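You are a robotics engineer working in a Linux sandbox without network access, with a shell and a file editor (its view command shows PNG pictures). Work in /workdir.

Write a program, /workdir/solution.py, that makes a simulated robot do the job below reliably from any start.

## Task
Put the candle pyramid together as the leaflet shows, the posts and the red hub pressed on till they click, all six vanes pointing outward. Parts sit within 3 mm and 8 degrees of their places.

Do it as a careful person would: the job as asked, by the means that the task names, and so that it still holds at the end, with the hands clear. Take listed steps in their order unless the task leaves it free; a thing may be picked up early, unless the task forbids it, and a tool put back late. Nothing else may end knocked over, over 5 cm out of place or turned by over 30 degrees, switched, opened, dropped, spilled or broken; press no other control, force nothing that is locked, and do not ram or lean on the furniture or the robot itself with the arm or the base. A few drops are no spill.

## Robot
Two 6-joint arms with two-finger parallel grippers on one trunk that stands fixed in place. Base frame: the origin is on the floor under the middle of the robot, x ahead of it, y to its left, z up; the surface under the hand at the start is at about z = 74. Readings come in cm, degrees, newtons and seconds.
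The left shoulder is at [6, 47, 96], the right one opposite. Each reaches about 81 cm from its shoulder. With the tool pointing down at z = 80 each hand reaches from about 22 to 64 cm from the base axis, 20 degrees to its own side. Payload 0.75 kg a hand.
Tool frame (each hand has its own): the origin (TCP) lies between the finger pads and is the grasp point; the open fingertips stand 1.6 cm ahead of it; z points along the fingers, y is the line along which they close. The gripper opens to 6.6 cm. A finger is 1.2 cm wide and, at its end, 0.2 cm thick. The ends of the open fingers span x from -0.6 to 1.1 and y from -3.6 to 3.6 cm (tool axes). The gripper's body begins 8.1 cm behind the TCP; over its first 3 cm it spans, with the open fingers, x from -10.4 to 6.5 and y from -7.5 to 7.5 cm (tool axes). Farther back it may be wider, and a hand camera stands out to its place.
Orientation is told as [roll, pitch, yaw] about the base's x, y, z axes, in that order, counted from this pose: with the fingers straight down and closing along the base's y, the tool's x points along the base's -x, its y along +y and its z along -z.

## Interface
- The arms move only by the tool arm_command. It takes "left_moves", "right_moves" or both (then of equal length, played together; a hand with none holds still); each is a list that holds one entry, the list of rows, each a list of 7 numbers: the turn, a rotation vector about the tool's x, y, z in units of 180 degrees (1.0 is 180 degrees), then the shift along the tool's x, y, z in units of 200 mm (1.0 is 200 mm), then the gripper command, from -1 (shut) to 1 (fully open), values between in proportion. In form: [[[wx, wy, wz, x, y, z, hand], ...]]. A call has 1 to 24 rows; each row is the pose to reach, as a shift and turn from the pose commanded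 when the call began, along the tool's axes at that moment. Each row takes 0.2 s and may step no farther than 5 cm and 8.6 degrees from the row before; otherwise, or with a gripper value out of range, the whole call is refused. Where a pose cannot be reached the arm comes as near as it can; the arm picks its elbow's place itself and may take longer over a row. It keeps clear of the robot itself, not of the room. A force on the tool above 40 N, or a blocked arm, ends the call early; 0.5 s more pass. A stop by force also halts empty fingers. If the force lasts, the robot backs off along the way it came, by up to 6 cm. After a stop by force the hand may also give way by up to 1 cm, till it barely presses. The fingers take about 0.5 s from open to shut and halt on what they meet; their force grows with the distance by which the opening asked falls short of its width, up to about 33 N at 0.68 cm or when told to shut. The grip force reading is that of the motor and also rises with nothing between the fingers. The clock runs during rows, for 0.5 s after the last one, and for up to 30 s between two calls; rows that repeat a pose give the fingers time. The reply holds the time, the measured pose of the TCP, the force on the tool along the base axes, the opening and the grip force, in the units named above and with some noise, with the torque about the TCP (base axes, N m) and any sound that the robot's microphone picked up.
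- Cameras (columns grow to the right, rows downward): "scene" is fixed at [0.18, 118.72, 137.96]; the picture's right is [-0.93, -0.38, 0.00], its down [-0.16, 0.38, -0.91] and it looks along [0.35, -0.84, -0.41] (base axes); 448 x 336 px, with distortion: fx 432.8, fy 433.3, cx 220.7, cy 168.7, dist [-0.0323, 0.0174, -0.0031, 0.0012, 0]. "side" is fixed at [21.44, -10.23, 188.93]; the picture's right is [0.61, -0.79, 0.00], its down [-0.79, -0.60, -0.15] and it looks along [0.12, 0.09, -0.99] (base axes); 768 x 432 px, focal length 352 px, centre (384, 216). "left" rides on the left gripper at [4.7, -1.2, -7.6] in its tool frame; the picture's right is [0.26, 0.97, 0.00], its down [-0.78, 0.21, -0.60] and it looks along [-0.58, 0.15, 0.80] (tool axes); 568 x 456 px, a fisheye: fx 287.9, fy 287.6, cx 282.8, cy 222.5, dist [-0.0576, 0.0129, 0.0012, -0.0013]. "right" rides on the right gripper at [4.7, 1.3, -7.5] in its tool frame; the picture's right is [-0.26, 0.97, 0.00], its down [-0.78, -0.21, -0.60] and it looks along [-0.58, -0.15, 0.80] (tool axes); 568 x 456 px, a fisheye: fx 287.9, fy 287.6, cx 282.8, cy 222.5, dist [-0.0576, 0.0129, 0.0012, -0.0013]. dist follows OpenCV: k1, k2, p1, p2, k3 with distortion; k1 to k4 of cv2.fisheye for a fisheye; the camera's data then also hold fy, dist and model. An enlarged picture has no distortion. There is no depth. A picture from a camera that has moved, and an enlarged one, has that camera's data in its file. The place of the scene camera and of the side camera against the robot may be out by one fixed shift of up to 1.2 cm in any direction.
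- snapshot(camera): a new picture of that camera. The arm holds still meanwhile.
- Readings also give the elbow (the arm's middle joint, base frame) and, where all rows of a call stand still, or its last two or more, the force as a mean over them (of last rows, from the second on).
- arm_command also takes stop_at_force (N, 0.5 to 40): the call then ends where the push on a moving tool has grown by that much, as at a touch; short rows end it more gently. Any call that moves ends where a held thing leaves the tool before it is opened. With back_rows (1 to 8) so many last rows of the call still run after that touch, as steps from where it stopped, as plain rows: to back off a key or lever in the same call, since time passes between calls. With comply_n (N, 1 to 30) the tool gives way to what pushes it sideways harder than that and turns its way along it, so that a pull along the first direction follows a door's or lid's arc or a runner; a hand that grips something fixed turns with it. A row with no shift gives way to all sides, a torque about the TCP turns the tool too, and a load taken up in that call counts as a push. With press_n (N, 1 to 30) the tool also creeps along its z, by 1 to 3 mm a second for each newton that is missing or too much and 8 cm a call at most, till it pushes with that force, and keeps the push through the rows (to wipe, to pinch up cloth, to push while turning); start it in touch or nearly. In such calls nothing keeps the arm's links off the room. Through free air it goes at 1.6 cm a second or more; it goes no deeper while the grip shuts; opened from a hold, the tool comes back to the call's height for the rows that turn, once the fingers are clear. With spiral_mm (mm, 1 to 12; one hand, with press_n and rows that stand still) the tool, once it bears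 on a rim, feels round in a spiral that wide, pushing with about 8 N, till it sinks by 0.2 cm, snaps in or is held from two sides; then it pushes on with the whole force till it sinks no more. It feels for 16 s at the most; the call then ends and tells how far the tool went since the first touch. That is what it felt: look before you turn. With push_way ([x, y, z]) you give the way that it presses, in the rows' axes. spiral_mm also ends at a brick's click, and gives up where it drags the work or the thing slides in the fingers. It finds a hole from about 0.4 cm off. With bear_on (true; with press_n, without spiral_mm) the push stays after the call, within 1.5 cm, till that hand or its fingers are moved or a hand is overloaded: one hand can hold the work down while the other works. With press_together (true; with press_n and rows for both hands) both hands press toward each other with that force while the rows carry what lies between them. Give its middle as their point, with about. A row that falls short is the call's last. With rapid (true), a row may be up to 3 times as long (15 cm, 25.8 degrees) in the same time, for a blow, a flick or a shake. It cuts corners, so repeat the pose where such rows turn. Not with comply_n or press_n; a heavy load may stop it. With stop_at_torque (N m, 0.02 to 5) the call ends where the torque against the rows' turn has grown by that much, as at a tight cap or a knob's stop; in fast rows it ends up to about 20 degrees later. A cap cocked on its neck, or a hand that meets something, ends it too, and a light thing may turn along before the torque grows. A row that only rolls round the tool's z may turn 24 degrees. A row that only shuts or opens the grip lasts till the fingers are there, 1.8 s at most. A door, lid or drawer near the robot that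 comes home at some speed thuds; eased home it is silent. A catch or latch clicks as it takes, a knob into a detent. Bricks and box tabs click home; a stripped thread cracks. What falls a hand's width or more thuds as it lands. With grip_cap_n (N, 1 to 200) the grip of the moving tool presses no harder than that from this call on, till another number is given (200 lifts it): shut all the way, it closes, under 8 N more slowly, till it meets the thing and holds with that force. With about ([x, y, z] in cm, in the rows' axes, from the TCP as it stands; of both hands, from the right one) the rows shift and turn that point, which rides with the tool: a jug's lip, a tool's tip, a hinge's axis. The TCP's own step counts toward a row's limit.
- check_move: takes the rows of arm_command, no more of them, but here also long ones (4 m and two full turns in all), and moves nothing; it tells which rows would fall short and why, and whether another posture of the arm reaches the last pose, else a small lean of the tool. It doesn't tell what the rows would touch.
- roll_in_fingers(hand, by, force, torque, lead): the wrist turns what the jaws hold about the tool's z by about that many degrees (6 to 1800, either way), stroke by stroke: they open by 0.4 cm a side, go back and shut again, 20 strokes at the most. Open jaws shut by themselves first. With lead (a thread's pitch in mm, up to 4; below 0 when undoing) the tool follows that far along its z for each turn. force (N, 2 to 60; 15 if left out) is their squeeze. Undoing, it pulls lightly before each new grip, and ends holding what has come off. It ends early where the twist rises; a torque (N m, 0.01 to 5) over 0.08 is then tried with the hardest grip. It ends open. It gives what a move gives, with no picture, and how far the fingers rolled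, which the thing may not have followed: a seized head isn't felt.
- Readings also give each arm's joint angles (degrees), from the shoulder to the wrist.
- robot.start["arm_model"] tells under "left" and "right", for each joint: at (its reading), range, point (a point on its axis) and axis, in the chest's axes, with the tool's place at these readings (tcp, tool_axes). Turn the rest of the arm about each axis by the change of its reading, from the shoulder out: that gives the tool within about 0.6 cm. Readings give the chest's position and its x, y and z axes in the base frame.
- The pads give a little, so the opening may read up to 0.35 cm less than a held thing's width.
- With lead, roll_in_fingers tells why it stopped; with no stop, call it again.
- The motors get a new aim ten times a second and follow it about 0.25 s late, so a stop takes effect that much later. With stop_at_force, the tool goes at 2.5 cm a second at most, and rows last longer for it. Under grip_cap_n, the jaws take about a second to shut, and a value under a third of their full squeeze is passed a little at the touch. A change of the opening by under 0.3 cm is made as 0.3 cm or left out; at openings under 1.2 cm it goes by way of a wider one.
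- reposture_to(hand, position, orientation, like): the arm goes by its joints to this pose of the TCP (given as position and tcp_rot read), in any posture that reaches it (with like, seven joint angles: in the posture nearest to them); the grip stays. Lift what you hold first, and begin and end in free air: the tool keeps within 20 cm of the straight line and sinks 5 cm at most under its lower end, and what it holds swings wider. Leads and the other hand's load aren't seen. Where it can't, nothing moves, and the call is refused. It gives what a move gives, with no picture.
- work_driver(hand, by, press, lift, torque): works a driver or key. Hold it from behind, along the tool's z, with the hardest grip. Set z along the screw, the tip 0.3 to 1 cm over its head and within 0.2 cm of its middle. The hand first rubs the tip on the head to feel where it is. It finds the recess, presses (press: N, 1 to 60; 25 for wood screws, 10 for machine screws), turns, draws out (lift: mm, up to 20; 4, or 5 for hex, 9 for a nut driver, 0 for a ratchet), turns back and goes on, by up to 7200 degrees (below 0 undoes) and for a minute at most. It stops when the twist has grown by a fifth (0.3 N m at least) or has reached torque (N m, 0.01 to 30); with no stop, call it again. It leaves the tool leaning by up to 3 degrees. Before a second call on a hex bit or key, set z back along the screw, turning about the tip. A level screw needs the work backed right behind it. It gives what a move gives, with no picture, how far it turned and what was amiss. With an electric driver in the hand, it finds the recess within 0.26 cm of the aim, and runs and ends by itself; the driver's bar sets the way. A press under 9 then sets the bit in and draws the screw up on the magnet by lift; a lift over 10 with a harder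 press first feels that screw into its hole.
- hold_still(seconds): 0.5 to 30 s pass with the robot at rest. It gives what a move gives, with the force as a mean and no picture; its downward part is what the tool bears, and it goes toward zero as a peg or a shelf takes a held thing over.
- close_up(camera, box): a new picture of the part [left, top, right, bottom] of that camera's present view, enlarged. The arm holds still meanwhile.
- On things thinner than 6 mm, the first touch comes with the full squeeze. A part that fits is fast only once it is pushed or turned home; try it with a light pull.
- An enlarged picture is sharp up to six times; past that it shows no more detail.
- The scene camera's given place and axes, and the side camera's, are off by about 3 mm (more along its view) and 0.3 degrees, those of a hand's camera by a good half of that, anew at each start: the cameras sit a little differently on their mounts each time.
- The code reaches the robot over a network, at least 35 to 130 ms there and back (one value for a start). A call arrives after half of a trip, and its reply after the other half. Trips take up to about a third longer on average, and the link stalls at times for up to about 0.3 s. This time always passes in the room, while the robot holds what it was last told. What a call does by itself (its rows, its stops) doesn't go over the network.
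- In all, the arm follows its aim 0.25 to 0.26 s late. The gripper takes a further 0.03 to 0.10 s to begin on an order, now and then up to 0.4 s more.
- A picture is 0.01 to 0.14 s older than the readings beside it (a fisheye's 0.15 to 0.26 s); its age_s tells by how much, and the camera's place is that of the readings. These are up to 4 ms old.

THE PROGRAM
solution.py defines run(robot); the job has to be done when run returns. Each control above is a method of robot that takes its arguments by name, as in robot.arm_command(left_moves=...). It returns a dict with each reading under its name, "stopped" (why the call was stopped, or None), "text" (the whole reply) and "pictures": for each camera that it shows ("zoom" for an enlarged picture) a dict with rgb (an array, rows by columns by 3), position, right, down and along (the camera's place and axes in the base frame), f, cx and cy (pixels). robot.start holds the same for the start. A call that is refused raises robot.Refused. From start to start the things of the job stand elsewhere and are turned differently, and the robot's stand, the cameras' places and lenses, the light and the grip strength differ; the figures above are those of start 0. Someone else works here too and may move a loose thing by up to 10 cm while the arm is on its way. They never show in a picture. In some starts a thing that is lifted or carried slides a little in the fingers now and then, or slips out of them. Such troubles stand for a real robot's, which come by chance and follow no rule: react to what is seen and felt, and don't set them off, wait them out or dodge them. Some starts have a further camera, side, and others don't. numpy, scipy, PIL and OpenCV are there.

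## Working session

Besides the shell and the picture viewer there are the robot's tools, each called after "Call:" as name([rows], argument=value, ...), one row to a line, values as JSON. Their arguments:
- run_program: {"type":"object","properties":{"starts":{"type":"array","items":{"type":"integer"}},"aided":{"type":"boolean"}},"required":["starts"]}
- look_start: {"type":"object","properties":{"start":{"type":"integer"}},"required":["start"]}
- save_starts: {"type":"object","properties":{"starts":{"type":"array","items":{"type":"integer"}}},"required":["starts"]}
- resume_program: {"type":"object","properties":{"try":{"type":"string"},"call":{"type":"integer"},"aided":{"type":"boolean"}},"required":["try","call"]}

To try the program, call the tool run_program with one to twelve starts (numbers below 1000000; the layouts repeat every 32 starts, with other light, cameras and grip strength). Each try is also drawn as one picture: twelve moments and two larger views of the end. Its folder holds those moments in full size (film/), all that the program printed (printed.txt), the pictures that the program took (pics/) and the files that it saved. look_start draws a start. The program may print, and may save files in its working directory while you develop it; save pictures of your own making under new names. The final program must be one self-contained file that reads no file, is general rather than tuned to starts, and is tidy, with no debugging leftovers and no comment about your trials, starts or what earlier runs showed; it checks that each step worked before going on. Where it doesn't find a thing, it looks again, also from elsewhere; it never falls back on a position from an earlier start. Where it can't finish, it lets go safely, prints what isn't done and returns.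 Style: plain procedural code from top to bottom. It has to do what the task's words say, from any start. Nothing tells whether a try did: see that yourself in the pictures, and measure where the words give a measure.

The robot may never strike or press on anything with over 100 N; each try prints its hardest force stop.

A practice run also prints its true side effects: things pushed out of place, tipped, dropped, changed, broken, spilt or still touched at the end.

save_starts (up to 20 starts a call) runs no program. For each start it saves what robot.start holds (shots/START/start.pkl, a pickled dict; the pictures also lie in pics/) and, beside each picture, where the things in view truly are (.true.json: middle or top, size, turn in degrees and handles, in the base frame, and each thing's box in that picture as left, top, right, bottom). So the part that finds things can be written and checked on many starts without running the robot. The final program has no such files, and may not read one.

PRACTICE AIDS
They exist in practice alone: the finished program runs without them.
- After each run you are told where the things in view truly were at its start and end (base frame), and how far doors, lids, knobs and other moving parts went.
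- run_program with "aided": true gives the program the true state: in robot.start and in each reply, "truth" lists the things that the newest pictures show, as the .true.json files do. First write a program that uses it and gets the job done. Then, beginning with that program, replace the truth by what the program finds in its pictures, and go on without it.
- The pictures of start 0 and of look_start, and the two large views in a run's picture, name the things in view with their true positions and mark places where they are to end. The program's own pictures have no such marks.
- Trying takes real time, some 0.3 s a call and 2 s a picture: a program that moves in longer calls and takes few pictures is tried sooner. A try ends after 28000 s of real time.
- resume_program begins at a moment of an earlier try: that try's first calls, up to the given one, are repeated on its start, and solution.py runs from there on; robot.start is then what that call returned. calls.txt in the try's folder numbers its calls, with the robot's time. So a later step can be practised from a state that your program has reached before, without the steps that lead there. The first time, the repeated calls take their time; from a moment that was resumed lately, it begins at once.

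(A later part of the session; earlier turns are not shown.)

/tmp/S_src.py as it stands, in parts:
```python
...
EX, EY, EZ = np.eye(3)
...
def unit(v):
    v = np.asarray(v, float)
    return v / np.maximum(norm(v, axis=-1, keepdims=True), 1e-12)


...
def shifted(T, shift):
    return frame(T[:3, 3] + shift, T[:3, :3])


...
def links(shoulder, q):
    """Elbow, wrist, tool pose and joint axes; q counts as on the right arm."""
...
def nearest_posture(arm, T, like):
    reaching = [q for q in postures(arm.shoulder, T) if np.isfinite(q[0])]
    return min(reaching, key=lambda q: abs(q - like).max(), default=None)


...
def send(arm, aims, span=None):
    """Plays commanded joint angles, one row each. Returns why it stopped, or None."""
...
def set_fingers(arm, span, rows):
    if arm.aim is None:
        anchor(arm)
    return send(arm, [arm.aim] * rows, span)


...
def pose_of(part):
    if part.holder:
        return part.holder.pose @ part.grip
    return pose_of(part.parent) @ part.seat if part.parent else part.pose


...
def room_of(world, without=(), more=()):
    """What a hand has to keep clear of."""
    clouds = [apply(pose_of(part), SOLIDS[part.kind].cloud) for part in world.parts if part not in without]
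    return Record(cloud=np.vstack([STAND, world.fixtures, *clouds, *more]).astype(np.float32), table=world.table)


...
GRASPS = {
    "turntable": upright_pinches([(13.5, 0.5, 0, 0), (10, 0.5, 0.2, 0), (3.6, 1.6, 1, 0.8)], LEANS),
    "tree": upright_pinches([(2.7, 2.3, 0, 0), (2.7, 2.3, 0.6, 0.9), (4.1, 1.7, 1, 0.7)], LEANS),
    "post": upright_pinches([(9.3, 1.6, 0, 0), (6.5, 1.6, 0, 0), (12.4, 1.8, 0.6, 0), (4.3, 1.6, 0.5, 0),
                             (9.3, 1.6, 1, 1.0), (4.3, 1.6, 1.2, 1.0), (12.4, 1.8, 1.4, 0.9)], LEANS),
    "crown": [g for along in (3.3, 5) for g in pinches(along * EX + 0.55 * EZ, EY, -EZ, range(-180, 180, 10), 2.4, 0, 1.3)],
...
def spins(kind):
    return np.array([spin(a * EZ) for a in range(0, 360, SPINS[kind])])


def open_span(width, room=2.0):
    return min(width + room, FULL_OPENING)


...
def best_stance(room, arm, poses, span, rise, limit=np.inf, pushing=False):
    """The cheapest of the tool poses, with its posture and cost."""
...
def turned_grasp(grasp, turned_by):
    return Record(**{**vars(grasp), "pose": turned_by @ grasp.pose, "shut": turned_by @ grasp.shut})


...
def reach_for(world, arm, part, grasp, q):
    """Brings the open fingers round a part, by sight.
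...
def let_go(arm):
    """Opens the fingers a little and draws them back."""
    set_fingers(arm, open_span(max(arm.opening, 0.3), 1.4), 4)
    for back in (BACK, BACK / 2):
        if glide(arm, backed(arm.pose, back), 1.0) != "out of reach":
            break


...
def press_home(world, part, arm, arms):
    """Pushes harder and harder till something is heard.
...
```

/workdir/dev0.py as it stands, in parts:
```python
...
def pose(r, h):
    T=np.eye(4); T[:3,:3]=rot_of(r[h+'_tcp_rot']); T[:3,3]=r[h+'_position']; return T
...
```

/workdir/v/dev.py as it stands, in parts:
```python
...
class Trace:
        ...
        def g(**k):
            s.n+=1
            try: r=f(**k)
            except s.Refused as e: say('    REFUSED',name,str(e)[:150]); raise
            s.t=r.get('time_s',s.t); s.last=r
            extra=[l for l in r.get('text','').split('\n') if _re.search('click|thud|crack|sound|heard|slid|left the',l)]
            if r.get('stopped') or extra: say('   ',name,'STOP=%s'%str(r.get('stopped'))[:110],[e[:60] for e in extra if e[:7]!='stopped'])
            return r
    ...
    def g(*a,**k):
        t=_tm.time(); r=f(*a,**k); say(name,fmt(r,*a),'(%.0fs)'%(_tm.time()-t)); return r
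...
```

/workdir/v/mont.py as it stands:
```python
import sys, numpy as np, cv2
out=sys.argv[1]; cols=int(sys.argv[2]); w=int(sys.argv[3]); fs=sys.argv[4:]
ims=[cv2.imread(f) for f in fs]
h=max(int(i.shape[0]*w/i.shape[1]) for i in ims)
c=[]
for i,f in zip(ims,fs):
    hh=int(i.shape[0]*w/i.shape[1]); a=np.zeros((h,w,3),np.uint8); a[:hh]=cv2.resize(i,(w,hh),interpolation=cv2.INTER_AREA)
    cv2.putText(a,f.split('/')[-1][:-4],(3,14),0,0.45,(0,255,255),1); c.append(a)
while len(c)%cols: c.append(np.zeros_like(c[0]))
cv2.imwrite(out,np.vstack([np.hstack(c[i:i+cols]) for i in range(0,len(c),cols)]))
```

```bash
cd /workdir && W=190 v/L 032_start33 318 410
```

```text
[318 570s]   d67 fit crown l 0.85 n319 turn [0.6 0.1 0.3] shift [ 0.03 -0.15 -0.04] 0.2s
[320 572s]   d68 fit crown l 0.84 n600 turn [0.1 0.1 0. ] shift [-0.    0.    0.01] 0.1s
[321 574s]   settle [-7.  8. -5.] [-6.  3.  2.] -> [-7.  8. -5.] [-6.  3.  2.]
[323 578s] pick crown True open [2.07, 6.59] clicks 3 (20s)
[324 578s]   d69 fit crown l 0.75 n183 turn [ 0.7 -0.   0. ] shift [ 0.02 -0.    0.01] 0.1s
[324 578s] next_way == crown cost 0.0 place by 0 tilt 19 (0s)
[332 594s]   d71 seat crown 2 0.70/463 [  1.  38. 749.] [ 0.5  0.8 -0.1]
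[335 597s]   d73 seat crown 2 0.69/460 [  6.   4. 628.] [ 0.2  0.  -0. ]
[344 606s]   d75 seat crown 2 0.72/402 [  3.   2. 282.] [-0.  -0.3  0.6]
[348 611s]     arm_command STOP=None ['heard: pop']
[349 612s]     arm_command STOP=None ['heard: snap']
[350 612s]   d76 amiss crown 0.72/370 0.86/392 [-3. -4.] h 50 lean 1.0
[351 614s]     arm_command STOP=None ['heard: pop']
[352 615s]     arm_command STOP=None ['heard: snap']
[354 618s]     arm_command STOP=None ['heard: pop']
[356 621s]   d77 amiss crown 0.73/407 0.82/439 [ 1. -4.] h 0 lean 0.1
[356 621s] sits_well crown True (2s)
[356 621s] place crown True open [3.48, 6.59] clicks 2 (78s)
[360 632s]   d78 fit crown r 0.81 n397 turn [-0.  -0.   0.1] shift [-0.04 -0.11  0.01] 0.6s
[362 634s]   d79 fit crown r 0.76 n700 turn [-0.1 -0.1  0.1] shift [-0.    0.01  0.04] 0.2s
[363 636s]   settle [7. 1. 2.] [ -7. -10.  -1.] -> [7. 1. 2.] [ -7. -10.  -1.]
[365 640s]     push 5 [0. 0.] read [-4. -0. -3.] [-0.3 -0.1 -0.   1.1 -0.  -0.2] [ 0.7 -1.4  9.8]
[366 642s]     push 8 [0. 0.] read [-8. -4. -7.] [-0.7 -0.3  0.1  2.9 -0.2 -0.3] [ 5.3  1.6 13.9]
[367 643s]     push 11 [0. 0.] read [-14.  -6.  -7.] [-1.4 -0.7  0.3  5.3 -0.5 -0.4] [ 9.8  5.4 17.3]
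[368 644s]     push 14 [0. 0.] read [-17.  -8. -11.] [-1.8 -0.7  0.2  6.7 -0.4 -0.5] [ 7.6  0.4 19. ]
[369 646s]     arm_command STOP=None ['heard: snap']
[369 646s]     push 17 [0. 0.] read [ -68.  -14. -130.] [-1.9  0.2  0.1  8.5  0.5 -0.7] [ 6.8 -1.5 16.4]
[370 650s]     arm_command STOP=None ['heard: pop']
[370 650s]     push 0 [0. 0.] read [-164.  136.  -37.] [1.6 0.  0.3 1.3 0.1 0.1] [-6.1 -1.7  0.4]
[372 654s] press_again missing 1 (65s)
[374 659s]   d80 fit crown r 0.76 n325 turn [-0.4  0.5 -1.3] shift [-0.   -0.14  0.04] 0.5s
[376 661s]   d81 fit crown r 0.69 n629 turn [-0.6  0.2 -1.4] shift [ 0.01 -0.01  0.1 ] 0.2s
[378 664s]   settle [  2.   4. -17.] [1. 0. 3.] -> [  3.   4. -13.] [1. 0. 2.]
[380 668s]     push 5 [0. 0.] read [-0.  2. -2.] [ 0.  -0.1  0.2 -0.1 -0.2 -0. ] [ 4.5  4.8 10.8]
[381 669s]     push 8 [0. 0.] read [-5. -5. -3.] [ 0.1 -0.   0.1 -0.2  0.1 -0. ] [-0.4 -0.6 10.7]
[382 670s]     push 11 [0. 0.] read [-8. -9. -6.] [ 0.1  0.   0.1 -0.3  0.2  0.1] [-0.6  0.3 14. ]
[383 672s]     push 14 [0. 0.] read [-10. -13.  -8.] [ 0.1  0.1  0.  -0.4  0.5  0.1] [ 3.4  3.6 16.7]
[384 673s]     arm_command STOP=None ['heard: snap']
[384 673s]     push 17 [0. 0.] read [-22. -34. -20.] [ 0.2  0.1  0.  -0.8  1.1  0.2] [-0.3  0.4 18.8]
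[385 676s]     arm_command STOP=None ['heard: pop']
[385 676s]     push 0 [0. 0.] read [ 10. -14.  -3.] [-0.1 -0.   0.1 -0.3 -0.   0.1] [-0.1 -0.9 -0.3]
[387 680s] press_again missing 1 (44s)
[390 689s]   d82 fit crown l 0.77 n322 turn [ 0.1  0.1 -1.4] shift [-0.02 -0.    0.06] 0.6s
[392 691s]   d83 fit crown l 0.77 n635 turn [ 0.1  0.  -1.4] shift [0.   0.   0.07] 0.2s
[393 693s]   settle [-7. -7. -5.] [-2.  2.  1.] -> [-7. -7. -5.] [-2.  2.  1.]
[395 697s]     push 5 [0. 0.] read [ 0.  2. -1.] [-0.  -0.3  0.5  0.1 -0.5  0.1] [ 4.8 -5.6 11.9]
[396 698s]     push 8 [0. 0.] read [-1.  3. -2.] [-0.   0.   0.   0.1  0.1  0. ] [-0.4 -0.  10.9]
[397 699s]     push 11 [0. 0.] read [-4.  4. -3.] [-0.   0.  -0.   0.1  0.2  0. ] [-1.4  1.4 12. ]
[398 701s]     push 14 [0. 0.] read [-6.  7. -4.] [-0.1 -0.1  0.3  0.3  0.   0. ] [ 5.2 -6.8 18.1]
[399 702s]     push 17 [0. 0.] read [-8. 15. -6.] [-0.1 -0.1  0.3  0.3  0.2  0.1] [ 4.3 -5.8 20.7]
[400 704s]     push 20 [0. 0.] read [-12.  24.  -6.] [-0.1 -0.1  0.3  0.6  0.5  0. ] [ 0.4 -1.5 22.1]
[401 705s]     push 23 [0. 0.] read [-18.  33. -17.] [-0.1 -0.   0.2  0.6  0.8  0.1] [ 3.6 -4.5 24.1]
[402 706s]     push 26 [0. 0.] read [ -52.   99. -221.] [-0.2  1.3  1.4  1.2  1.3  0. ] [ 2.4 -3.7 19.4]
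[403 708s]     push 29 [0. 0.] read [ -80.  153. -287.] [-0.2  1.9  1.5  1.7  2.7 -0.1] [-1.4  0.3 17.9]
[404 710s]     push 0 [0. 0.] read [29. 13. -3.] [ 0.2 -0.   0.1  0.3 -0.4  0.1] [ 2.  -1.6  0.9]
[406 715s] press_again missing 1 (56s)
[406 715s] next_way == hub cost 1.2 pick by 0 right tilt 24 w2.2/2.2 at [ 31. -21.] (0s)
[408 720s]   d84 fit hub r 0.83 n310 turn [-0.3  0.4  0.1] shift [0.05 0.05 0.01] 0.1s
[410 722s]   d85 fit hub r 0.75 n512 turn [ 0.2 -0.1  0. ] shift [ 0.01  0.01 -0.02] 0.1s
```

```bash
cd /workdir && W=170 v/L 032_start14 436 534 | grep -v 'fit \|settle'; echo; W=170 v/L 032_start3 428 450 | grep -v 'fit \|settle'; grep -c 'heard: pop' runs/0{29,30,31,32}_start*/log.txt | grep -v ':0'
```

```text
[438 771s]   d82 amiss hub 0.75/438 0.82/296 [  2. -11.] h 45 lean 0.5
[441 776s]     push 5 [0. 0.] read [-14.  -9. -15.] [ 0.1 -0.1  0.3 -0.3  0.3 -0. ] [3.7 4.2 7.9]
[442 776s]   d83 amiss hub 0.75/409 0.80/296 [-12. -23.] h 9 lean 0.4
[443 778s]     push 8 [12. 23.] read [-20. -15. -17.] [ 0.1 -0.   0.2 -0.4  0.6 -0.1] [-3.6 -3.8  8.2]
[444 778s]   d84 amiss hub 0.74/408 0.81/297 [-19. -27.] h 10 lean 0.5
[445 779s]     push 11 [31. 50.] read [-12.  -4. -20.] [ 0.2  0.8 -1.4 -0.4  1.6  0. ] [-4.4 -3.8 11.2]
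[446 779s]   d85 amiss hub 0.74/402 0.82/297 [-13. -16.] h 7 lean 0.4
[447 781s]     push 14 [43. 67.] read [-21. -18. -21.] [ 0.2  1.3 -2.5 -0.7  3.1  0. ] [-1.1 -0.8 15.6]
[448 781s]   d86 amiss hub 0.73/403 0.81/295 [-21. -32.] h 9 lean 0.7
[449 783s]     arm_command STOP=None ['heard: snap']
[449 783s]     push 17 [64. 99.] read [-35. -30. -34.] [ 0.3  2.1 -4.  -0.8  5.1  0.1] [-5.6 -5.1 16.4]
[450 786s]     arm_command STOP=None ['heard: pop']
[450 786s]     push 0 [0. 0.] read [ 14. -43.  -6.] [-0.2  0.1 -0.3 -0.6  0.9  0.1] [-4.  -5.7 -2.8]
[451 789s]     push 5 [0. 0.] read [-18. -45. -64.] [-0.2  0.1  0.6 -0.1  0.9 -0.1] [-3.4 -4.7  2.1]
[452 789s]   d87 amiss hub 0.71/405 0.83/294 [-10.  14.] h -6 lean 1.2
[453 791s]     push 8 [ 10. -14.] read [-26. -56. -64.] [-0.1 -0.1  0.8 -0.2  1.1 -0. ] [ 5.8  6.7 10.9]
[454 791s]   d88 amiss hub 0.69/406 0.81/294 [-20.   1.] h -3 lean 1.0
[455 793s]     push 11 [ 30. -15.] read [-37. -80. -65.] [-0.1  0.2 -0.  -0.4  2.7  0. ] [-4.7 -5.6  8.4]
[456 793s]   d89 amiss hub 0.69/408 0.80/295 [-31. -19.] h 1 lean 1.0
[457 795s]     push 14 [61.  4.] read [-41. -92. -64.] [-0.1  0.7 -1.1 -0.6  4.   0.2] [ 0.6  0.5 15.5]
[458 795s]   d90 amiss hub 0.68/415 0.80/295 [-29. -26.] h 2 lean 0.9
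[459 796s]     push 17 [90. 30.] read [ -42. -103.  -68.] [-0.2  1.5 -2.6 -0.8  5.5  0.2] [-5.3 -5.7 16.2]
[460 796s]   d91 amiss hub 0.69/405 0.78/295 [-35. -32.] h 0 lean 1.1
[461 798s]     push 20 [120.  62.] read [-33. -95. -71.] [-0.1  2.4 -4.5 -1.   6.7  0.2] [-6.8 -6.  19.5]
[462 798s]   d92 amiss hub 0.70/405 0.81/295 [-28. -28.] h -1 lean 0.9
[463 800s]     push 23 [120.  90.] read [-25. -90. -71.] [-0.1  2.5 -4.6 -1.1  6.5  0.2] [-8.4 -8.2 21.1]
[464 800s]   d93 amiss hub 0.71/405 0.79/294 [-24. -24.] h -3 lean 0.7
[465 802s]     push 26 [120. 114.] read [-35. -83. -72.] [ 0.1  2.7 -4.8 -1.4  6.8  0.3] [-7.6 -7.6 24.3]
[466 802s]   d94 amiss hub 0.70/403 0.80/295 [-30. -17.] h -4 lean 1.0
[467 804s]     push 29 [120. 120.] read [-34. -76. -73.] [ 0.2  2.9 -5.2 -1.7  6.9  0.3] [ 1.1  2.5 32.5]
[468 804s]   d95 amiss hub 0.70/397 0.82/295 [-31.  -9.] h -5 lean 1.1
[469 810s]     push 0 [0. 0.] read [ 58. -91. -60.] [-0.8  0.2  0.3 -0.5  0.6  0.1] [ 1.9  0.1 -1.5]
[472 814s]   d96 amiss hub 0.26/414 0.79/318 [ -9. -73.] h -64 lean 1.1
[472 814s] sits_well hub True (4s)
[472 814s] place hub True open [6.59, 3.47] clicks 3 (159s)
[475 821s] press_again missing 1 (8s)
[475 821s] press_again missing 1 (0s)
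[480 833s] press_again missing 1 (14s)
[489 852s] take_stock True views 4  (0s)
[489 852s] look_for_lost parts 25 (29s)
[499 872s]     push 5 [0. 0.] read [ 2. -4. -2.] [-0.1  0.1 -0.1  0.1  0.1 -0. ] [ 4.7  5.3 12.8]
[500 872s]   d112 amiss hub 0.66/168 0.83/222 [ 9. 17.] h 3 lean 0.5
[501 873s]     push 8 [ -9. -17.] read [-20. -25.  -5.] [-0.1 -0.3  0.4  0.3  0.7 -0.1] [ 1.8  1.8 13.8]
[502 873s]   d113 amiss hub 0.60/185 0.83/222 [-13.  -4.] h -16 lean 0.5
[503 875s]     push 11 [  5. -13.] read [-30. -41.  -3.] [-0.2 -0.5  0.6  0.5  1.  -0.1] [-1.1 -1.2 16.4]
[504 875s]   d114 amiss hub 0.57/193 0.82/218 [-22. -17.] h -25 lean 1.0
[505 877s]     push 14 [27.  3.] read [-30. -45.  -4.] [-0.3  0.1 -0.6  0.7  2.2 -0.3] [-5.3 -6.5 16.5]
[506 877s]   d115 amiss hub 0.57/198 0.82/217 [-22. -15.] h -26 lean 1.0
[507 878s]     push 17 [49. 19.] read [-34. -46.  -4.] [-0.3  0.7 -1.8  0.9  3.3 -0.4] [-4.6 -5.9 19.2]
[508 878s]   d116 amiss hub 0.56/198 0.82/212 [-22. -16.] h -28 lean 1.0
[509 880s]     push 20 [71. 35.] read [-41. -55.  -4.] [-0.4  1.  -2.5  1.   4.2 -0.4] [-4.8 -6.2 20.8]
[510 880s]   d117 amiss hub 0.54/206 0.82/209 [-25. -16.] h -29 lean 1.1
[511 882s]     push 23 [96. 51.] read [-42. -54.  -6.] [-0.4  1.8 -4.2  1.2  5.5 -0.4] [-5.5 -7.  23.3]
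[512 882s]   d118 amiss hub 0.54/207 0.82/210 [-27. -16.] h -31 lean 1.1
[513 884s]     push 26 [120.  67.] read [-38. -49.  -8.] [-0.4  2.  -4.4  1.3  5.5 -0.4] [-7.6 -9.2 25.9]
[514 884s]   d119 amiss hub 0.55/210 0.81/209 [-29. -18.] h -32 lean 1.2
[515 885s]     push 29 [120.  85.] read [-39. -48.  -8.] [-0.4  2.2 -4.8  1.3  5.8 -0.4] [-6.3 -7.8 30.3]
[516 885s]   d120 amiss hub 0.54/213 0.82/209 [-30. -17.] h -33 lean 1.2
[517 891s]     push 0 [0. 0.] read [-23. -19. -52.] [-0.1  0.1  0.4  0.4  0.7 -0.2] [-4.3 -3.8 -2.5]
[519 895s] press_again missing 1 (84s)
[526 906s]     push 5 [0. 0.] read [ 1. -3. -7.] [ 0.2  0.  -0.  -0.7 -0.1  0.1] [2.6 2.7 9.9]
[527 907s]     push 8 [0. 0.] read [ -2. -13.  -7.] [ 0.3  0.  -0.3 -1.8  0.5  0.3] [ 1.5  2.5 12.8]
[528 909s]     push 11 [0. 0.] read [ -5. -36. -12.] [ 0.6 -0.1 -0.3 -3.6  0.7  0.6] [ 1.9  4.7 15.9]
[529 910s]     arm_command STOP=None ['heard: snap']
[529 910s]     push 14 [0. 0.] read [-18. -62. -28.] [ 1.  -0.2 -0.3 -5.7  1.4  0.7] [-0.2  3.3 20. ]
[530 914s]     arm_command STOP=None ['heard: pop']
[530 914s]     push 0 [0. 0.] read [ 43. -74. -47.] [-0.6  0.3 -0.1 -1.   0.5  0.3] [ 2.1 -0.8 -0.4]
[532 918s] press_again missing 1 (34s)
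[532 918s] next_way == vane cost 2.6 pick by 0 right tilt 31 w1.2/1.2 at [ 58. -34.] (1s)

[429 754s]   d88 amiss hub 0.73/433 0.76/282 [ 5. -9.] h 51 lean 0.3
[432 759s]     push 5 [0. 0.] read [-16. -18. -34.] [-0.  -0.   0.5 -0.1  0.2 -0. ] [-4.1 -3.4  4.8]
[433 759s]   d89 amiss hub 0.72/414 0.77/281 [ -6. -25.] h 9 lean 0.2
[434 761s]     push 8 [ 6. 25.] read [-14. -16. -36.] [ 0.   0.3 -0.2 -0.1  0.9 -0. ] [-2.  -2.3  9.5]
[435 761s]   d90 amiss hub 0.72/408 0.77/279 [ -5. -25.] h 8 lean 0.1
[436 763s]     push 11 [12. 50.] read [-15. -16. -37.] [ 0.   0.7 -0.9 -0.2  1.7  0. ] [-3.5 -3.8 12.4]
[437 763s]   d91 amiss hub 0.72/414 0.78/279 [ -7. -24.] h 7 lean 0.1
[438 765s]     push 14 [19. 73.] read [-32. -24. -40.] [ 0.1  0.7 -1.1 -0.1  2.4  0. ] [-3.1 -3.5 15.3]
[439 765s]   d92 amiss hub 0.68/411 0.77/280 [-27. -30.] h 5 lean 0.7
[440 767s]     arm_command STOP=None ['heard: snap']
[440 767s]     push 17 [ 46. 103.] read [-35. -23. -48.] [ 0.1  1.2 -2.  -0.1  3.4  0.1] [-3.5 -3.9 17.6]
[441 770s]     arm_command STOP=None ['heard: pop']
[441 770s]     push 0 [0. 0.] read [ -4. -19. -43.] [-0.   0.4 -0.1 -0.3  0.6  0. ] [ 3.1  2.3 -0.1]
[442 772s]     push 5 [0. 0.] read [-11.  -7.  -3.] [ 0.   0.  -0.1 -0.1  0.5  0.1] [-1.3 -0.9  8.3]
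[443 772s]   d93 amiss hub 0.66/400 0.78/277 [28. 14.] h -4 lean 1.2
[444 774s]     push 8 [-28. -14.] read [-47. -35.  -5.] [ 0.  -0.6  0.8 -0.1  1.   0.1] [ 1.   1.6 12.2]
[445 774s]   d94 amiss hub 0.72/394 0.77/278 [ -3. -19.] h -1 lean 0.1
[446 776s]     push 11 [-25.   5.] read [-55. -45.  -8.] [-0.  -0.7  1.   0.   1.2 -0.1] [ 0.8  0.1 14.8]
[447 776s]   d95 amiss hub 0.70/392 0.77/279 [-11. -27.] h 0 lean 0.5
[448 778s]     push 14 [-14.  32.] read [-63. -48.  -8.] [ 0.  -0.4  0.4  0.   2.1 -0. ] [ 2.3  1.4 18.7]
[449 778s]   d96 amiss hub 0.68/397 0.78/278 [-19. -29.] h 0 lean 0.7
[450 780s]     push 17 [ 5. 61.] read [-69. -44.  -6.] [ 0.1  0.1 -0.7  0.   3.3 -0.2] [-5.4 -5.4 18.2]
runs/031_start1/log.txt:3
runs/031_start10/log.txt:1
runs/031_start3/log.txt:1
runs/031_start4/log.txt:1
runs/032_start14/log.txt:2
runs/032_start3/log.txt:2
runs/032_start33/log.txt:5
runs/032_start8/log.txt:2grep: runs/029_start*/log.txt: No such file or directory
grep: runs/030_start*/log.txt: No such file or directory
```

```bash
cd /workdir && W=190 v/L 032_start3 750 772; python3 v/mont.py v/a.png 4 400 runs/032_start12/d03[1-4]_tree.jpg
```

```text
[752 1322s]   d174 amiss vane 0.63/305 0.79/96 [ 3. -8.] h 47 lean 1.4
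[758 1331s]   d175 amiss vane 0.60/337 0.62/192 [ 14. -27.] h 5 lean 2.2
[758 1331s] sits_well vane True (2s)
[758 1331s] place vane True open [6.58, 2.5] clicks 4 (68s)
[758 1331s] next_way == vane cost 12.9 pick by -60 right tilt 19 w3.6/3.2 at [ 52. -52.] (11s)
[762 1353s]   d176 fit hub r 0.61 n392 turn [0.1 0.4 0.3] shift [ 0.11  0.02 -0.04] 0.4s
[764 1355s]   d177 fit hub r 0.61 n711 turn [0.2 0.4 0.2] shift [ 0.    0.01 -0.06] 0.2s
[765 1357s]   settle [ 6. -2.  7.] [-9. -5. -1.] -> [ 6. -2.  7.] [-9. -5. -1.]
[766 1359s]     arm_command STOP=None ['heard: pop']
[767 1362s]     arm_command STOP=stopped in row 11 (right hand): the held thing left the tool; the commanded pose is now the measured one []
[767 1362s] follow: stopped in row 11 (right hand): the held thing left the tool; the commanded pose is now the measured one [ -5.01  -3.87   6.56  17.42  -9.17 -32.72]
[771 1367s]   d178 fit hub r 0.66 n390 turn [  0.    0.  -30.1] shift [-0.04 -0.04 -0.08] 0.7s
[771 1367s] swing hub -60 False (56s)
[771 1367s] press_again missing 1 (0s)
```

```bash
cd /workdir && for r in 031_start1 031_start10 031_start3 031_start4 032_start8; do echo "== $r"; grep -B3 -A2 'heard: pop' runs/$r/log.txt | cut -c1-130 | head -24; done; grep -A1 'heard: snap' runs/032_start33/log.txt | head -12 | cut -c1-140
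```

```text
== 031_start1
[334 590s]   d68 seat crown 2 0.71/461 [-38. -15. 754.] [ 0.1  0.4 -0.5]
[337 592s]   d70 seat crown 2 0.72/461 [ 38.  33. 603.] [0.2 0.2 0.4]
[346 601s]   d72 seat crown 2 0.72/400 [  2.  -2. 269.] [ 0.1 -0.3  1. ]
[351 608s]     arm_command STOP=None ['heard: pop']
[352 608s]   d73 amiss crown 0.72/383 0.90/413 [ 3. -6.] h 77 lean 1.1
[353 609s]     arm_command STOP=None ['heard: snap']
[354 610s]     arm_command STOP=None ['heard: pop']
[358 616s]   d74 amiss crown 0.72/408 0.85/437 [ 3. -4.] h 0 lean 0.3
[358 616s] sits_well crown True (2s)
--
[374 645s]     push 26 [0. 0.] read [ -97.  -20. -143.] [-2.6  0.   0.1 11.7  0.9 -0.7] [10.5  0.3 26.6]
[375 647s]     arm_command STOP=None ['heard: snap']
[375 647s]     push 29 [0. 0.] read [ -91.  -34. -148.] [-3.   0.   0.1 12.4  1.  -0.9] [16.1  5.2 30.3]
[376 652s]     arm_command STOP=None ['heard: pop']
[377 653s]     push 0 [0. 0.] read [-194.  204.  -42.] [ 2.3  0.1  0.4  1.  -0.7  0.1] [1.2 9.6 0.6]
[379 658s] press_again missing 1 (69s)
== 031_start10
[336 598s]   d71 seat crown 2 0.69/414 [-20. -36. 771.] [ 0.4 -0.3  0.3]
[339 600s]   d73 seat crown 2 0.70/404 [  8.   9. 614.] [ 0.2 -0.   0.1]
[348 610s]   d75 seat crown 2 0.69/360 [  5.   6. 264.] [-0.4 -0.7 -0.9]
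[355 620s]     arm_command STOP=None ['heard: pop']
[356 620s]   d76 amiss crown 0.66/317 0.85/408 [ 2. -2.] h 63 lean 1.6
[358 622s]     arm_command STOP=None ['heard: snap']
== 031_start3
[524 986s] next_way == post cost 5.4 pick by 0 right tilt 46 w1.8/1.8 at [60. -6.] (1s)
[529 1000s]   d119 fit post r 0.62 n131 turn [-1.3 -0.6 -0. ] shift [ 0.17 -0.2  -0.14] 0.0s
[531 1002s]   d120 fit post r 0.60 n255 turn [-0.2  0.1 -0. ] shift [ 0.01  0.03 -0.03] 0.1s
[535 1009s]     arm_command STOP=None ['heard: pop']
[535 1009s] pick post True open [3.8, 1.64] clicks 1 (31s)
[536 1009s]   d121 fit post r 0.70 n130 turn [-0.9  0.1  0. ] shift [ 0.01  0.25 -0.04] 0.1s
== 031_start4
[351 625s]   d68 seat crown 2 0.68/432 [ 35. -17. 731.] [ 0.3  0.5 -1.5]
[354 627s]   d70 seat crown 2 0.68/440 [ 18.  20. 593.] [ 0.1  0.1 -0. ]
[363 636s]   d72 seat crown 2 0.70/383 [ -5.   3. 244.] [ 0.1 -0.3  0.6]
[367 641s]     arm_command STOP=None ['heard: pop']
[369 642s]   d73 amiss crown 0.69/365 0.89/398 [ 3. -9.] h 94 lean 1.0
[375 651s]   d74 amiss crown 0.72/397 0.84/432 [ 3. -2.] h 0 lean 0.3
== 032_start8
[391 808s]   d89 seat crown 2 0.72/453 [-33.  21. 694.] [ 0.7  0.2 -0.3]
[394 810s]   d91 seat crown 2 0.71/445 [  5.   3. 622.] [-0.2  0.1  0.1]
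[403 819s]   d93 seat crown 2 0.75/389 [  1.   3. 285.] [0.3 0.5 0.9]
[407 825s]     arm_command STOP=None ['heard: pop']
[408 826s]     arm_command STOP=None ['heard: snap']
[409 826s]   d94 amiss crown 0.74/364 0.88/411 [-0. -9.] h 65 lean 0.8
[412 830s]     arm_command STOP=None ['heard: pop']
[415 835s]   d95 amiss crown 0.74/396 0.84/439 [ 2. -6.] h 0 lean 0.1
[415 835s] sits_well crown True (2s)
[234 426s]     arm_command STOP=None ['heard: snap']
[234 426s]     push 11 [0. 0.] read [-15.  -1. -18.] [-0.3 -0.3 -0.2  3.6  1.8 -0.2] [ 3.9 -6.5 14.5]
--
[275 498s]     arm_command STOP=None ['heard: snap']
[275 498s]     push 11 [0. 0.] read [-30.  40. -48.] [ 0.6 -0.2 -0.2 -6.4  0.8  0.1] [ 4.7 -3.8 12.2]
--
[313 558s]     arm_command STOP=None ['heard: snap']
[313 558s]     push 11 [0. 0.] read [-19.  38. -31.] [-0.  -0.   0.5  0.4  0.5  0.1] [ 3.9 -3.5 13.4]
--
[349 612s]     arm_command STOP=None ['heard: snap']
[350 612s]   d76 amiss crown 0.72/370 0.86/392 [-3. -4.] h 50 lean 1.0
--
```

View /workdir/v/a.png

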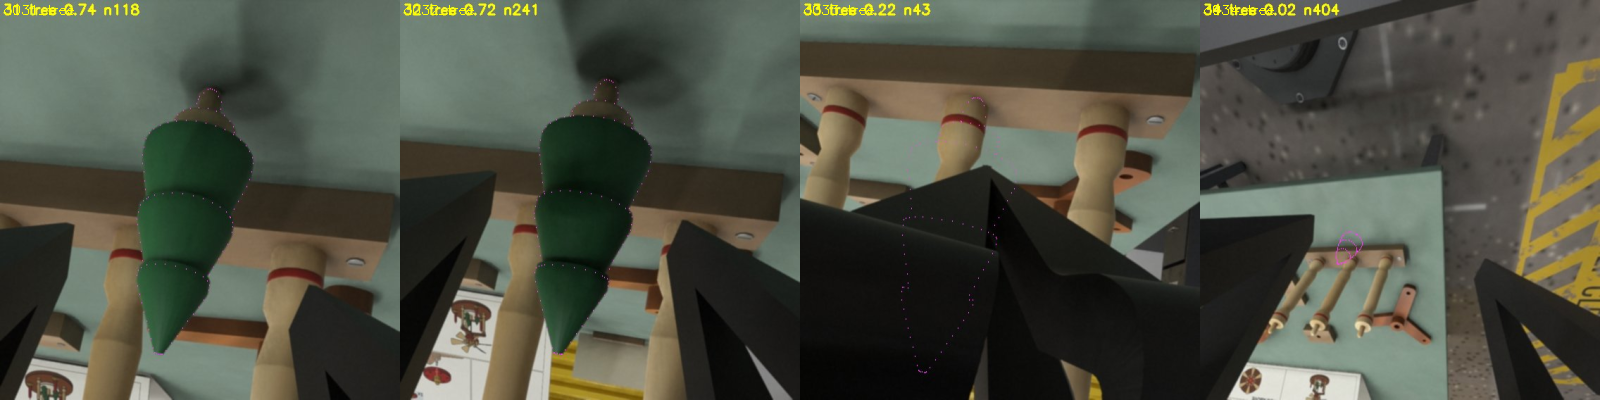

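```bash
cd /workdir && cat build.py; grep -l 'left the tool' runs/*/log.txt runs/*/printed.txt 2>/dev/null; grep -n 'next_way == \(crown\|hub\)' runs/032_start10/log.txt | cut -c1-120; ls runs/032_start10/ck_* | tr '\n' ' '; echo; for r in runs/03[12]_start*; do echo -n "$r: "; grep 'seat crown' $r/log.txt | tail -1 | sed 's/.*seat crown//' | tr '\n' ' '; grep 'amiss crown' $r/log.txt | head -1 | sed 's/.*amiss crown//'; done; du -sh runs; df -h /workdir | tail -1
```

```text
import glob,sys
def source(upto="zzz"):
    fs=sorted(glob.glob('/workdir/src/*.py'),key=lambda f:f.split('/')[-1].split('_')[0])
    return ''.join(open(f).read() for f in fs if f.split('/')[-1]<upto)
def load(upto='zzz'):
    import types
    m=types.ModuleType('S'); src=source(upto); open('/tmp/S_src.py','w').write(src)
    exec(compile(src,'/tmp/S_src.py','exec'),m.__dict__); sys.modules['S']=m; return m
if __name__=='__main__':
    src=source()
    for f in sys.argv[1:]: src+='\n\n'+open(f).read()
    open('/workdir/solution.py','w').write(src); print(len(src.splitlines()),'lines')
runs/031_start0/log.txt
runs/031_start4/log.txt
runs/031_start5/log.txt
runs/032_start12/log.txt
runs/032_start3/log.txt
runs/030_start3/printed.txt
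129:[297 550s] next_way == crown cost 1.1 pick by 0 left tilt 19 w2.4/2.4 at [69. 36.] (0s)
135:[305 563s] next_way == crown cost 0.0 place by 0 tilt 19 (0s)
143:[339 612s] next_way == hub cost 2.0 pick by 0 right tilt 24 w2.2/2.2 at [ 36. -20.] (0s)
149:[353 635s] next_way == hub cost 1.6 place by 0 tilt 25 (0s)
runs/032_start10/ck_101_196.0.pkl runs/032_start10/ck_111_215.4.pkl runs/032_start10/ck_132_245.9.pkl runs/032_start10/ck_140_263.5.pkl runs/032_start10/ck_162_294.9.pkl runs/032_start10/ck_170_312.8.pkl runs/032_start10/ck_189_335.6.pkl runs/032_start10/ck_199_376.1.pkl runs/032_start10/ck_226_420.4.pkl runs/032_start10/ck_238_446.8.pkl runs/032_start10/ck_264_493.7.pkl runs/032_start10/ck_272_512.2.pkl runs/032_start10/ck_297_550.0.pkl runs/032_start10/ck_304_563.1.pkl runs/032_start10/ck_339_612.0.pkl runs/032_start10/ck_352_634.8.pkl runs/032_start10/ck_384_680.9.pkl runs/032_start10/ck_392_696.9.pkl runs/032_start10/ck_405_720.6.pkl runs/032_start10/ck_416_739.6.pkl runs/032_start10/ck_439_767.3.pkl runs/032_start10/ck_449_784.2.pkl runs/032_start10/ck_474_821.6.pkl runs/032_start10/ck_481_836.0.pkl runs/032_start10/ck_494_867.2.pkl runs/032_start10/ck_515_894.8.pkl runs/032_start10/ck_528_924.6.pkl runs/032_start10/ck_535_937.5.pkl runs/032_start10/ck_557_970.0.pkl runs/032_start10/ck_568_991.9.pkl runs/032_start10/ck_576_1006.4.pkl runs/032_start10/ck_599_1038.4.pkl runs/032_start10/ck_610_1064.4.pkl runs/032_start10/ck_622_1095.3.pkl runs/032_start10/ck_632_1114.3.pkl runs/032_start10/ck_644_1139.1.pkl runs/032_start10/ck_669_1172.3.pkl runs/032_start10/ck_676_1187.7.pkl runs/032_start10/ck_701_1223.0.pkl runs/032_start10/ck_710_1243.1.pkl runs/032_start10/ck_735_1279.4.pkl runs/032_start10/ck_743_1302.5.pkl runs/032_start10/ck_74_129.8.pkl runs/032_start10/ck_760_1335.9.pkl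 runs/032_start10/ck_780_1366.5.pkl runs/032_start10/ck_81_170.9.pkl 
runs/031_start0:  2 0.73/411 [ 13.  -6. 287.] [-0.4 -0.8 -0.3]  0.71/393 0.86/414 [ 2. 10.] h 77 lean 1.4
runs/031_start1:  2 0.72/400 [  2.  -2. 269.] [ 0.1 -0.3  1. ]  0.72/383 0.90/413 [ 3. -6.] h 77 lean 1.1
runs/031_start10:  2 0.69/360 [  5.   6. 264.] [-0.4 -0.7 -0.9]  0.66/317 0.85/408 [ 2. -2.] h 63 lean 1.6
runs/031_start11:  2 0.66/352 [ -0.  -6. 292.] [-0.2 -0.5  0.3]  0.63/312 0.80/416 [5. 2.] h 61 lean 1.3
runs/031_start2:  2 0.70/415 [ -2.  -2. 268.] [ 0.7  0.7 -0.5]  0.68/395 0.87/410 [ 4. -4.] h 90 lean 0.6
runs/031_start3: runs/031_start4:  2 0.70/383 [ -5.   3. 244.] [ 0.1 -0.3  0.6]  0.69/365 0.89/398 [ 3. -9.] h 94 lean 1.0
runs/031_start5:  2 0.68/388 [  6.   3. 244.] [ 0.5  0.1 -0.1]  0.66/363 0.84/421 [-2. -2.] h 52 lean 0.5
runs/031_start6:  2 0.73/396 [ -4.  -2. 268.] [-0.2 -0.4  0.3]  0.71/380 0.90/410 [ 0. -8.] h 82 lean 1.0
runs/031_start7:  2 0.70/391 [  5.  10. 252.] [ 0.5 -0.3 -0.2]  0.70/361 0.85/408 [1. 4.] h 48 lean 1.0
runs/031_start8: runs/031_start9: runs/032_start0:  2 0.74/389 [ -4.   6. 256.] [-0.3 -1.   0.3]  0.74/377 0.83/362 [7. 4.] h 82 lean 1.8
runs/032_start10:  2 0.69/369 [ -1.  -2. 261.] [-0.4 -0.4 -0.6]  0.67/336 0.83/406 [ 5. -5.] h 59 lean 0.9
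runs/032_start12: runs/032_start13:  2 0.73/414 [ -1.   4. 239.] [ 0.1 -0.1  0.3]  0.72/391 0.82/415 [-8. -2.] h 30 lean 0.3
runs/032_start14:  2 0.71/353 [ -3.  -5. 247.] [-0.2  0.1  0. ]  0.68/314 0.85/396 [-3. -3.] h 75 lean 0.7
runs/032_start15:  2 0.72/393 [  6.  -3. 255.] [-0.2 -0.1  0.6]  0.73/368 0.90/411 [-7.  4.] h 73 lean 0.7
runs/032_start3:  2 0.65/401 [ -2.  -2. 261.] [-0.2 -0.6 -0.6]  0.64/374 0.84/394 [-3.  4.] h 57 lean 0.9
runs/032_start33:  2 0.72/402 [  3.   2. 282.] [-0.  -0.3  0.6]  0.72/370 0.86/392 [-3. -4.] h 50 lean 1.0
runs/032_start38:  2 0.72/386 [  4.   7. 263.] [-0.4 -0.5  0.4]  0.71/365 0.85/415 [-0.  2.] h 51 lean 1.2
runs/032_start7:  2 0.68/376 [  5.   5. 295.] [ 0.5 -0.3  0. ]  0.67/316 0.83/426 [ 8. -2.] h 71 lean 0.8
runs/032_start8:  2 0.75/389 [  1.   3. 285.] [0.3 0.5 0.9]  0.74/364 0.88/411 [-0. -9.] h 65 lean 0.8
runs/032_start9:  2 0.71/411 [  5. -10. 298.] [-0.4 -0.4  0.1]  0.70/389 0.88/388 [ 3. -3.] h 73 lean 1.2
4.1G	runs
/dev/vda        252G  5.9G   76G   8% /
```

```bash
cd /workdir && cat src/i_see.py | sed -n 1,120p
```

```text
# ------------------------------------------------------- seeing known parts

SYMMETRY = {"base": 120, "turntable": 120, "crown": 120, "hub": 60}
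ROUND = ("turntable", "tree", "post", "hub", "candle")
HOLD_SLACK = (3, 10, 3, 0.4, 0.15, 0.4)
# A seated vane's blade has play, so its head alone tells how the hub stands.
STEADY = {**SHAPES, "vane": shape([SHAPES["vane"].edges[SHAPES["vane"].edges[:, 0] < 1]], [], SHAPES["vane"].pieces)}


def blockers(world, views, shown):
    """The pieces of the hands and of other things that may hide the shown parts from the views."""
    things = [(hand_solid(round(arm.opening, 1)), arm.pose, 2 if any(v.arm is arm for v in views) else None)
              for arm in world.arms.values()]
    things += [(SOLIDS[p.kind], pose_of(p), None) for p in world.parts if p not in shown]
    target, pieces = corners_of(*shown), [np.zeros((0, SIDES + 4, 4))]
    for body, T, count in things:
        for view in views:
            box, pixels = project(view, target), project(view, apply(T, body.corners))
            if np.all(pixels.max(0) > box.min(0) - 20) and np.all(pixels.min(0) < box.max(0) + 20):
                pieces.append(body.planes[:count] @ inv(T))
                break
    return np.concatenate(pieces)


def corners_of(*parts):
    return np.vstack([apply(pose_of(part), SOLIDS[part.kind].corners) for part in parts])


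def look_at(arm, *parts):
    return look(arm, corners_of(*parts), 25)


def best_spin(views, S, T, others, widest):
    """T turned about its z to where the holes, and whatever else is not round, fit best."""
    radial = abs((S.edges[:, :2] * S.edges[:, 3:5]).sum(1)) > 0.02 * norm(S.edges[:, :2], axis=1)
    marks = shape([S.edges[radial]], [S.flanks[norm(S.flanks[:, :2], axis=1) > 1]], S.pieces)
    angles = np.arange(-widest, widest + 1, 10)
    tries = [fit(views, [guess(marks, T @ spin(a * EZ), (0.1, 0.1, 8, 0.03, 0.03, 0.03), ORIGIN, others, T[:3, :3])], (11, 4))
             for a in angles]
    return tries[np.argmax([(t.agree - 0.4).sum() - abs(a) / 60 for t, a in zip(tries, angles)])].pose


def guess_for(world, views, part, slack):
    """A part in its believed pose, with those that stand on it."""
    standing = [p for p in world.parts if p.parent is part and p.kind != "hub"]
    S = joined(SHAPES[part.kind], *[placed(STEADY[p.kind], p.seat) for p in standing])
    axes = part.holder.pose[:3, :3] if part.holder else np.eye(3)
    others = blockers(world, views, [part] + standing)
    return guess(S, pose_of(part), slack, MIDDLES[part.kind], others, axes, not is_loose(part))


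def restarted(g, T):
    return Record(**{**vars(g), "pose": T, "expected": T})


def refit(world, views, part, slack, search=0.0, widest=0):
    """Fits a part near its believed pose. It may lie as far off as search, and be turned about its z by widest."""
    best = fit(views, [guess_for(world, views, part, slack)])
    if search:
        start = slide(views[0], best.shape, best.expected, search, best.others)
        if norm(apply(start, best.pivot) - apply(best.pose, best.pivot)) > 0.1:
            found = fit(views, [restarted(best, start)])
            best = found if found.score > best.score + 0.02 else best
        for twist in world.chance.normal(0, np.minimum(slack, [5, 5, 5, 0.3, 0.3, 0.3]), (8, 6)):
            if best.score < 0.4 and best.count > 20 and not widest:
                found = fit(views, [restarted(best, nudged(start, twist, apply(start, best.pivot)))])
                best = found if found.score > best.score + 0.12 else best
    if widest:
        widest = widest if riders(world, part) else min(widest, SYMMETRY[part.kind] // 2)
        start = best_spin(views, best.shape, best.pose, best.others, widest)
        if norm(turn_of(inv(start) @ best.pose)) > 2:
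            best = fit(views, [restarted(best, start)], (8, 5, 3, 2))
    best.sure = best.score > 0.25 and best.count > 20
    return best


def see_hold(world, arm, views):
    """Measures how the part lies in the fingers, where it may have swung round. Returns whether it was seen."""
    best = refit(world, views, arm.load, HOLD_SLACK, 0.8)
    if best.score < 0.4:
        for swung in (15, -15, 30, -30, 45, -45, 60, -60, 75, -75, 90, -90):
            start = nudged(best.expected, np.r_[swung * arm.pose[:3, 1], ORIGIN], apply(arm.pose, 0.5 * EZ))
            found = fit(views, [restarted(best, start)])
            if found.score > max(best.score + 0.1, 0.4) and found.count > 40:
                best, found.sure = found, True
    if best.sure:
        arm.load.grip = inv(arm.pose) @ best.pose
    return best.sure


def believe(world, part, T):
    """Takes over a part's pose as seen; a seated part moves or turns what it sits on."""
    if part.holder:
        part.grip = inv(part.holder.pose) @ T
    elif is_loose(part):
        part.pose = T
    else:
        base, old = first_of(world, "base"), pose_of(part)
        base.pose = shifted(base.pose, (T - old)[:3, 3] * [1, 1, 0])
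        turn_in_mind(world, part, turn_of(inv(old) @ T)[2])


def turn_in_mind(world, part, by):
    if part.kind == "base":
        part.pose = part.pose @ spin(by * EZ)
    elif by:
        first_of(world, "turntable").seat = first_of(world, "turntable").seat @ spin(by * EZ)


def motion_of(kind, old, new):
    """What takes a part from the old pose to the new, leaving out a round part's turn about its axis."""
    R = align(old[:3, 2], new[:3, 2]) if kind in ROUND else new[:3, :3] @ old[:3, :3].T
    return frame(new[:3, 3] - R @ old[:3, 3], R)
```

```bash
cd /workdir && cat > v/x1.py <<'EOF'
def finish(world): pass
def grab(world,part,pick_grasp):
    grasps=[turned_grasp(g,T) for g in GRASPS[part.kind] if pick_grasp(g) for T in spins(part.kind)]
    poses=pose_of(part)@np.array([g.pose for g in grasps])
    st,arm=min(((best_stance(room_of(world),arm,poses,open_span(grasps[0].width),0,pushing=True),arm) for arm in world.arms.values()),key=lambda p:p[0].cost)
    reach_for(world,arm,part,grasps[st.index],st.q); set_fingers(arm,0,5); return arm
def shove(arm,way,steps,size):
    a0=arm.aim.copy(); T0=links(arm.shoulder,a0)[2]; r0=arm.pose.copy(); c=arm.clicks; q0=arm.q
    for k in range(1,steps+1):
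        send(arm,[nearest_posture(arm,shifted(T0,way*size*k),a0)]*3)
        t=[x for x in arm.reply.get('truth',[]) if 'base' in x.get('name','') or 'post' in x.get('name','')]
        print('shove',way.round(1),'%.2f'%(size*k),(arm.pose-r0)[:3,3].round(2),arm.force,(arm.aim-a0).round(1),(arm.q-q0).round(1),arm.clicks-c)
        if arm.clicks!=c: break
    send(arm,[a0]*3); print('back',(arm.pose-r0)[:3,3].round(2),arm.clicks-c)
    return arm.clicks!=c
def assemble(world):
    posts=sorted([p for p in world.parts if p.kind=='post'],key=lambda p:pose_of(p)[0,3])
    p=posts[0]; arm=grab(world,p,lambda g:abs(g.pose[2,3]-12.4)<0.2); print(arm.side,arm.q,arm.pose)
    out=unit((arm.pose[:3,3]-arm.shoulder)*[1,1,0])
    for way in (out,np.cross(EZ,out),EZ):
        if shove(arm,way,10,0.12 if way is not EZ else 0.15):
            c=arm.clicks; press_home(world,p,arm,[arm]); print('pressed',arm.clicks-c)
    let_go(arm)
EOF
python3 build.py v/dev.py v/x1.py
```

```text
2627 lines
```

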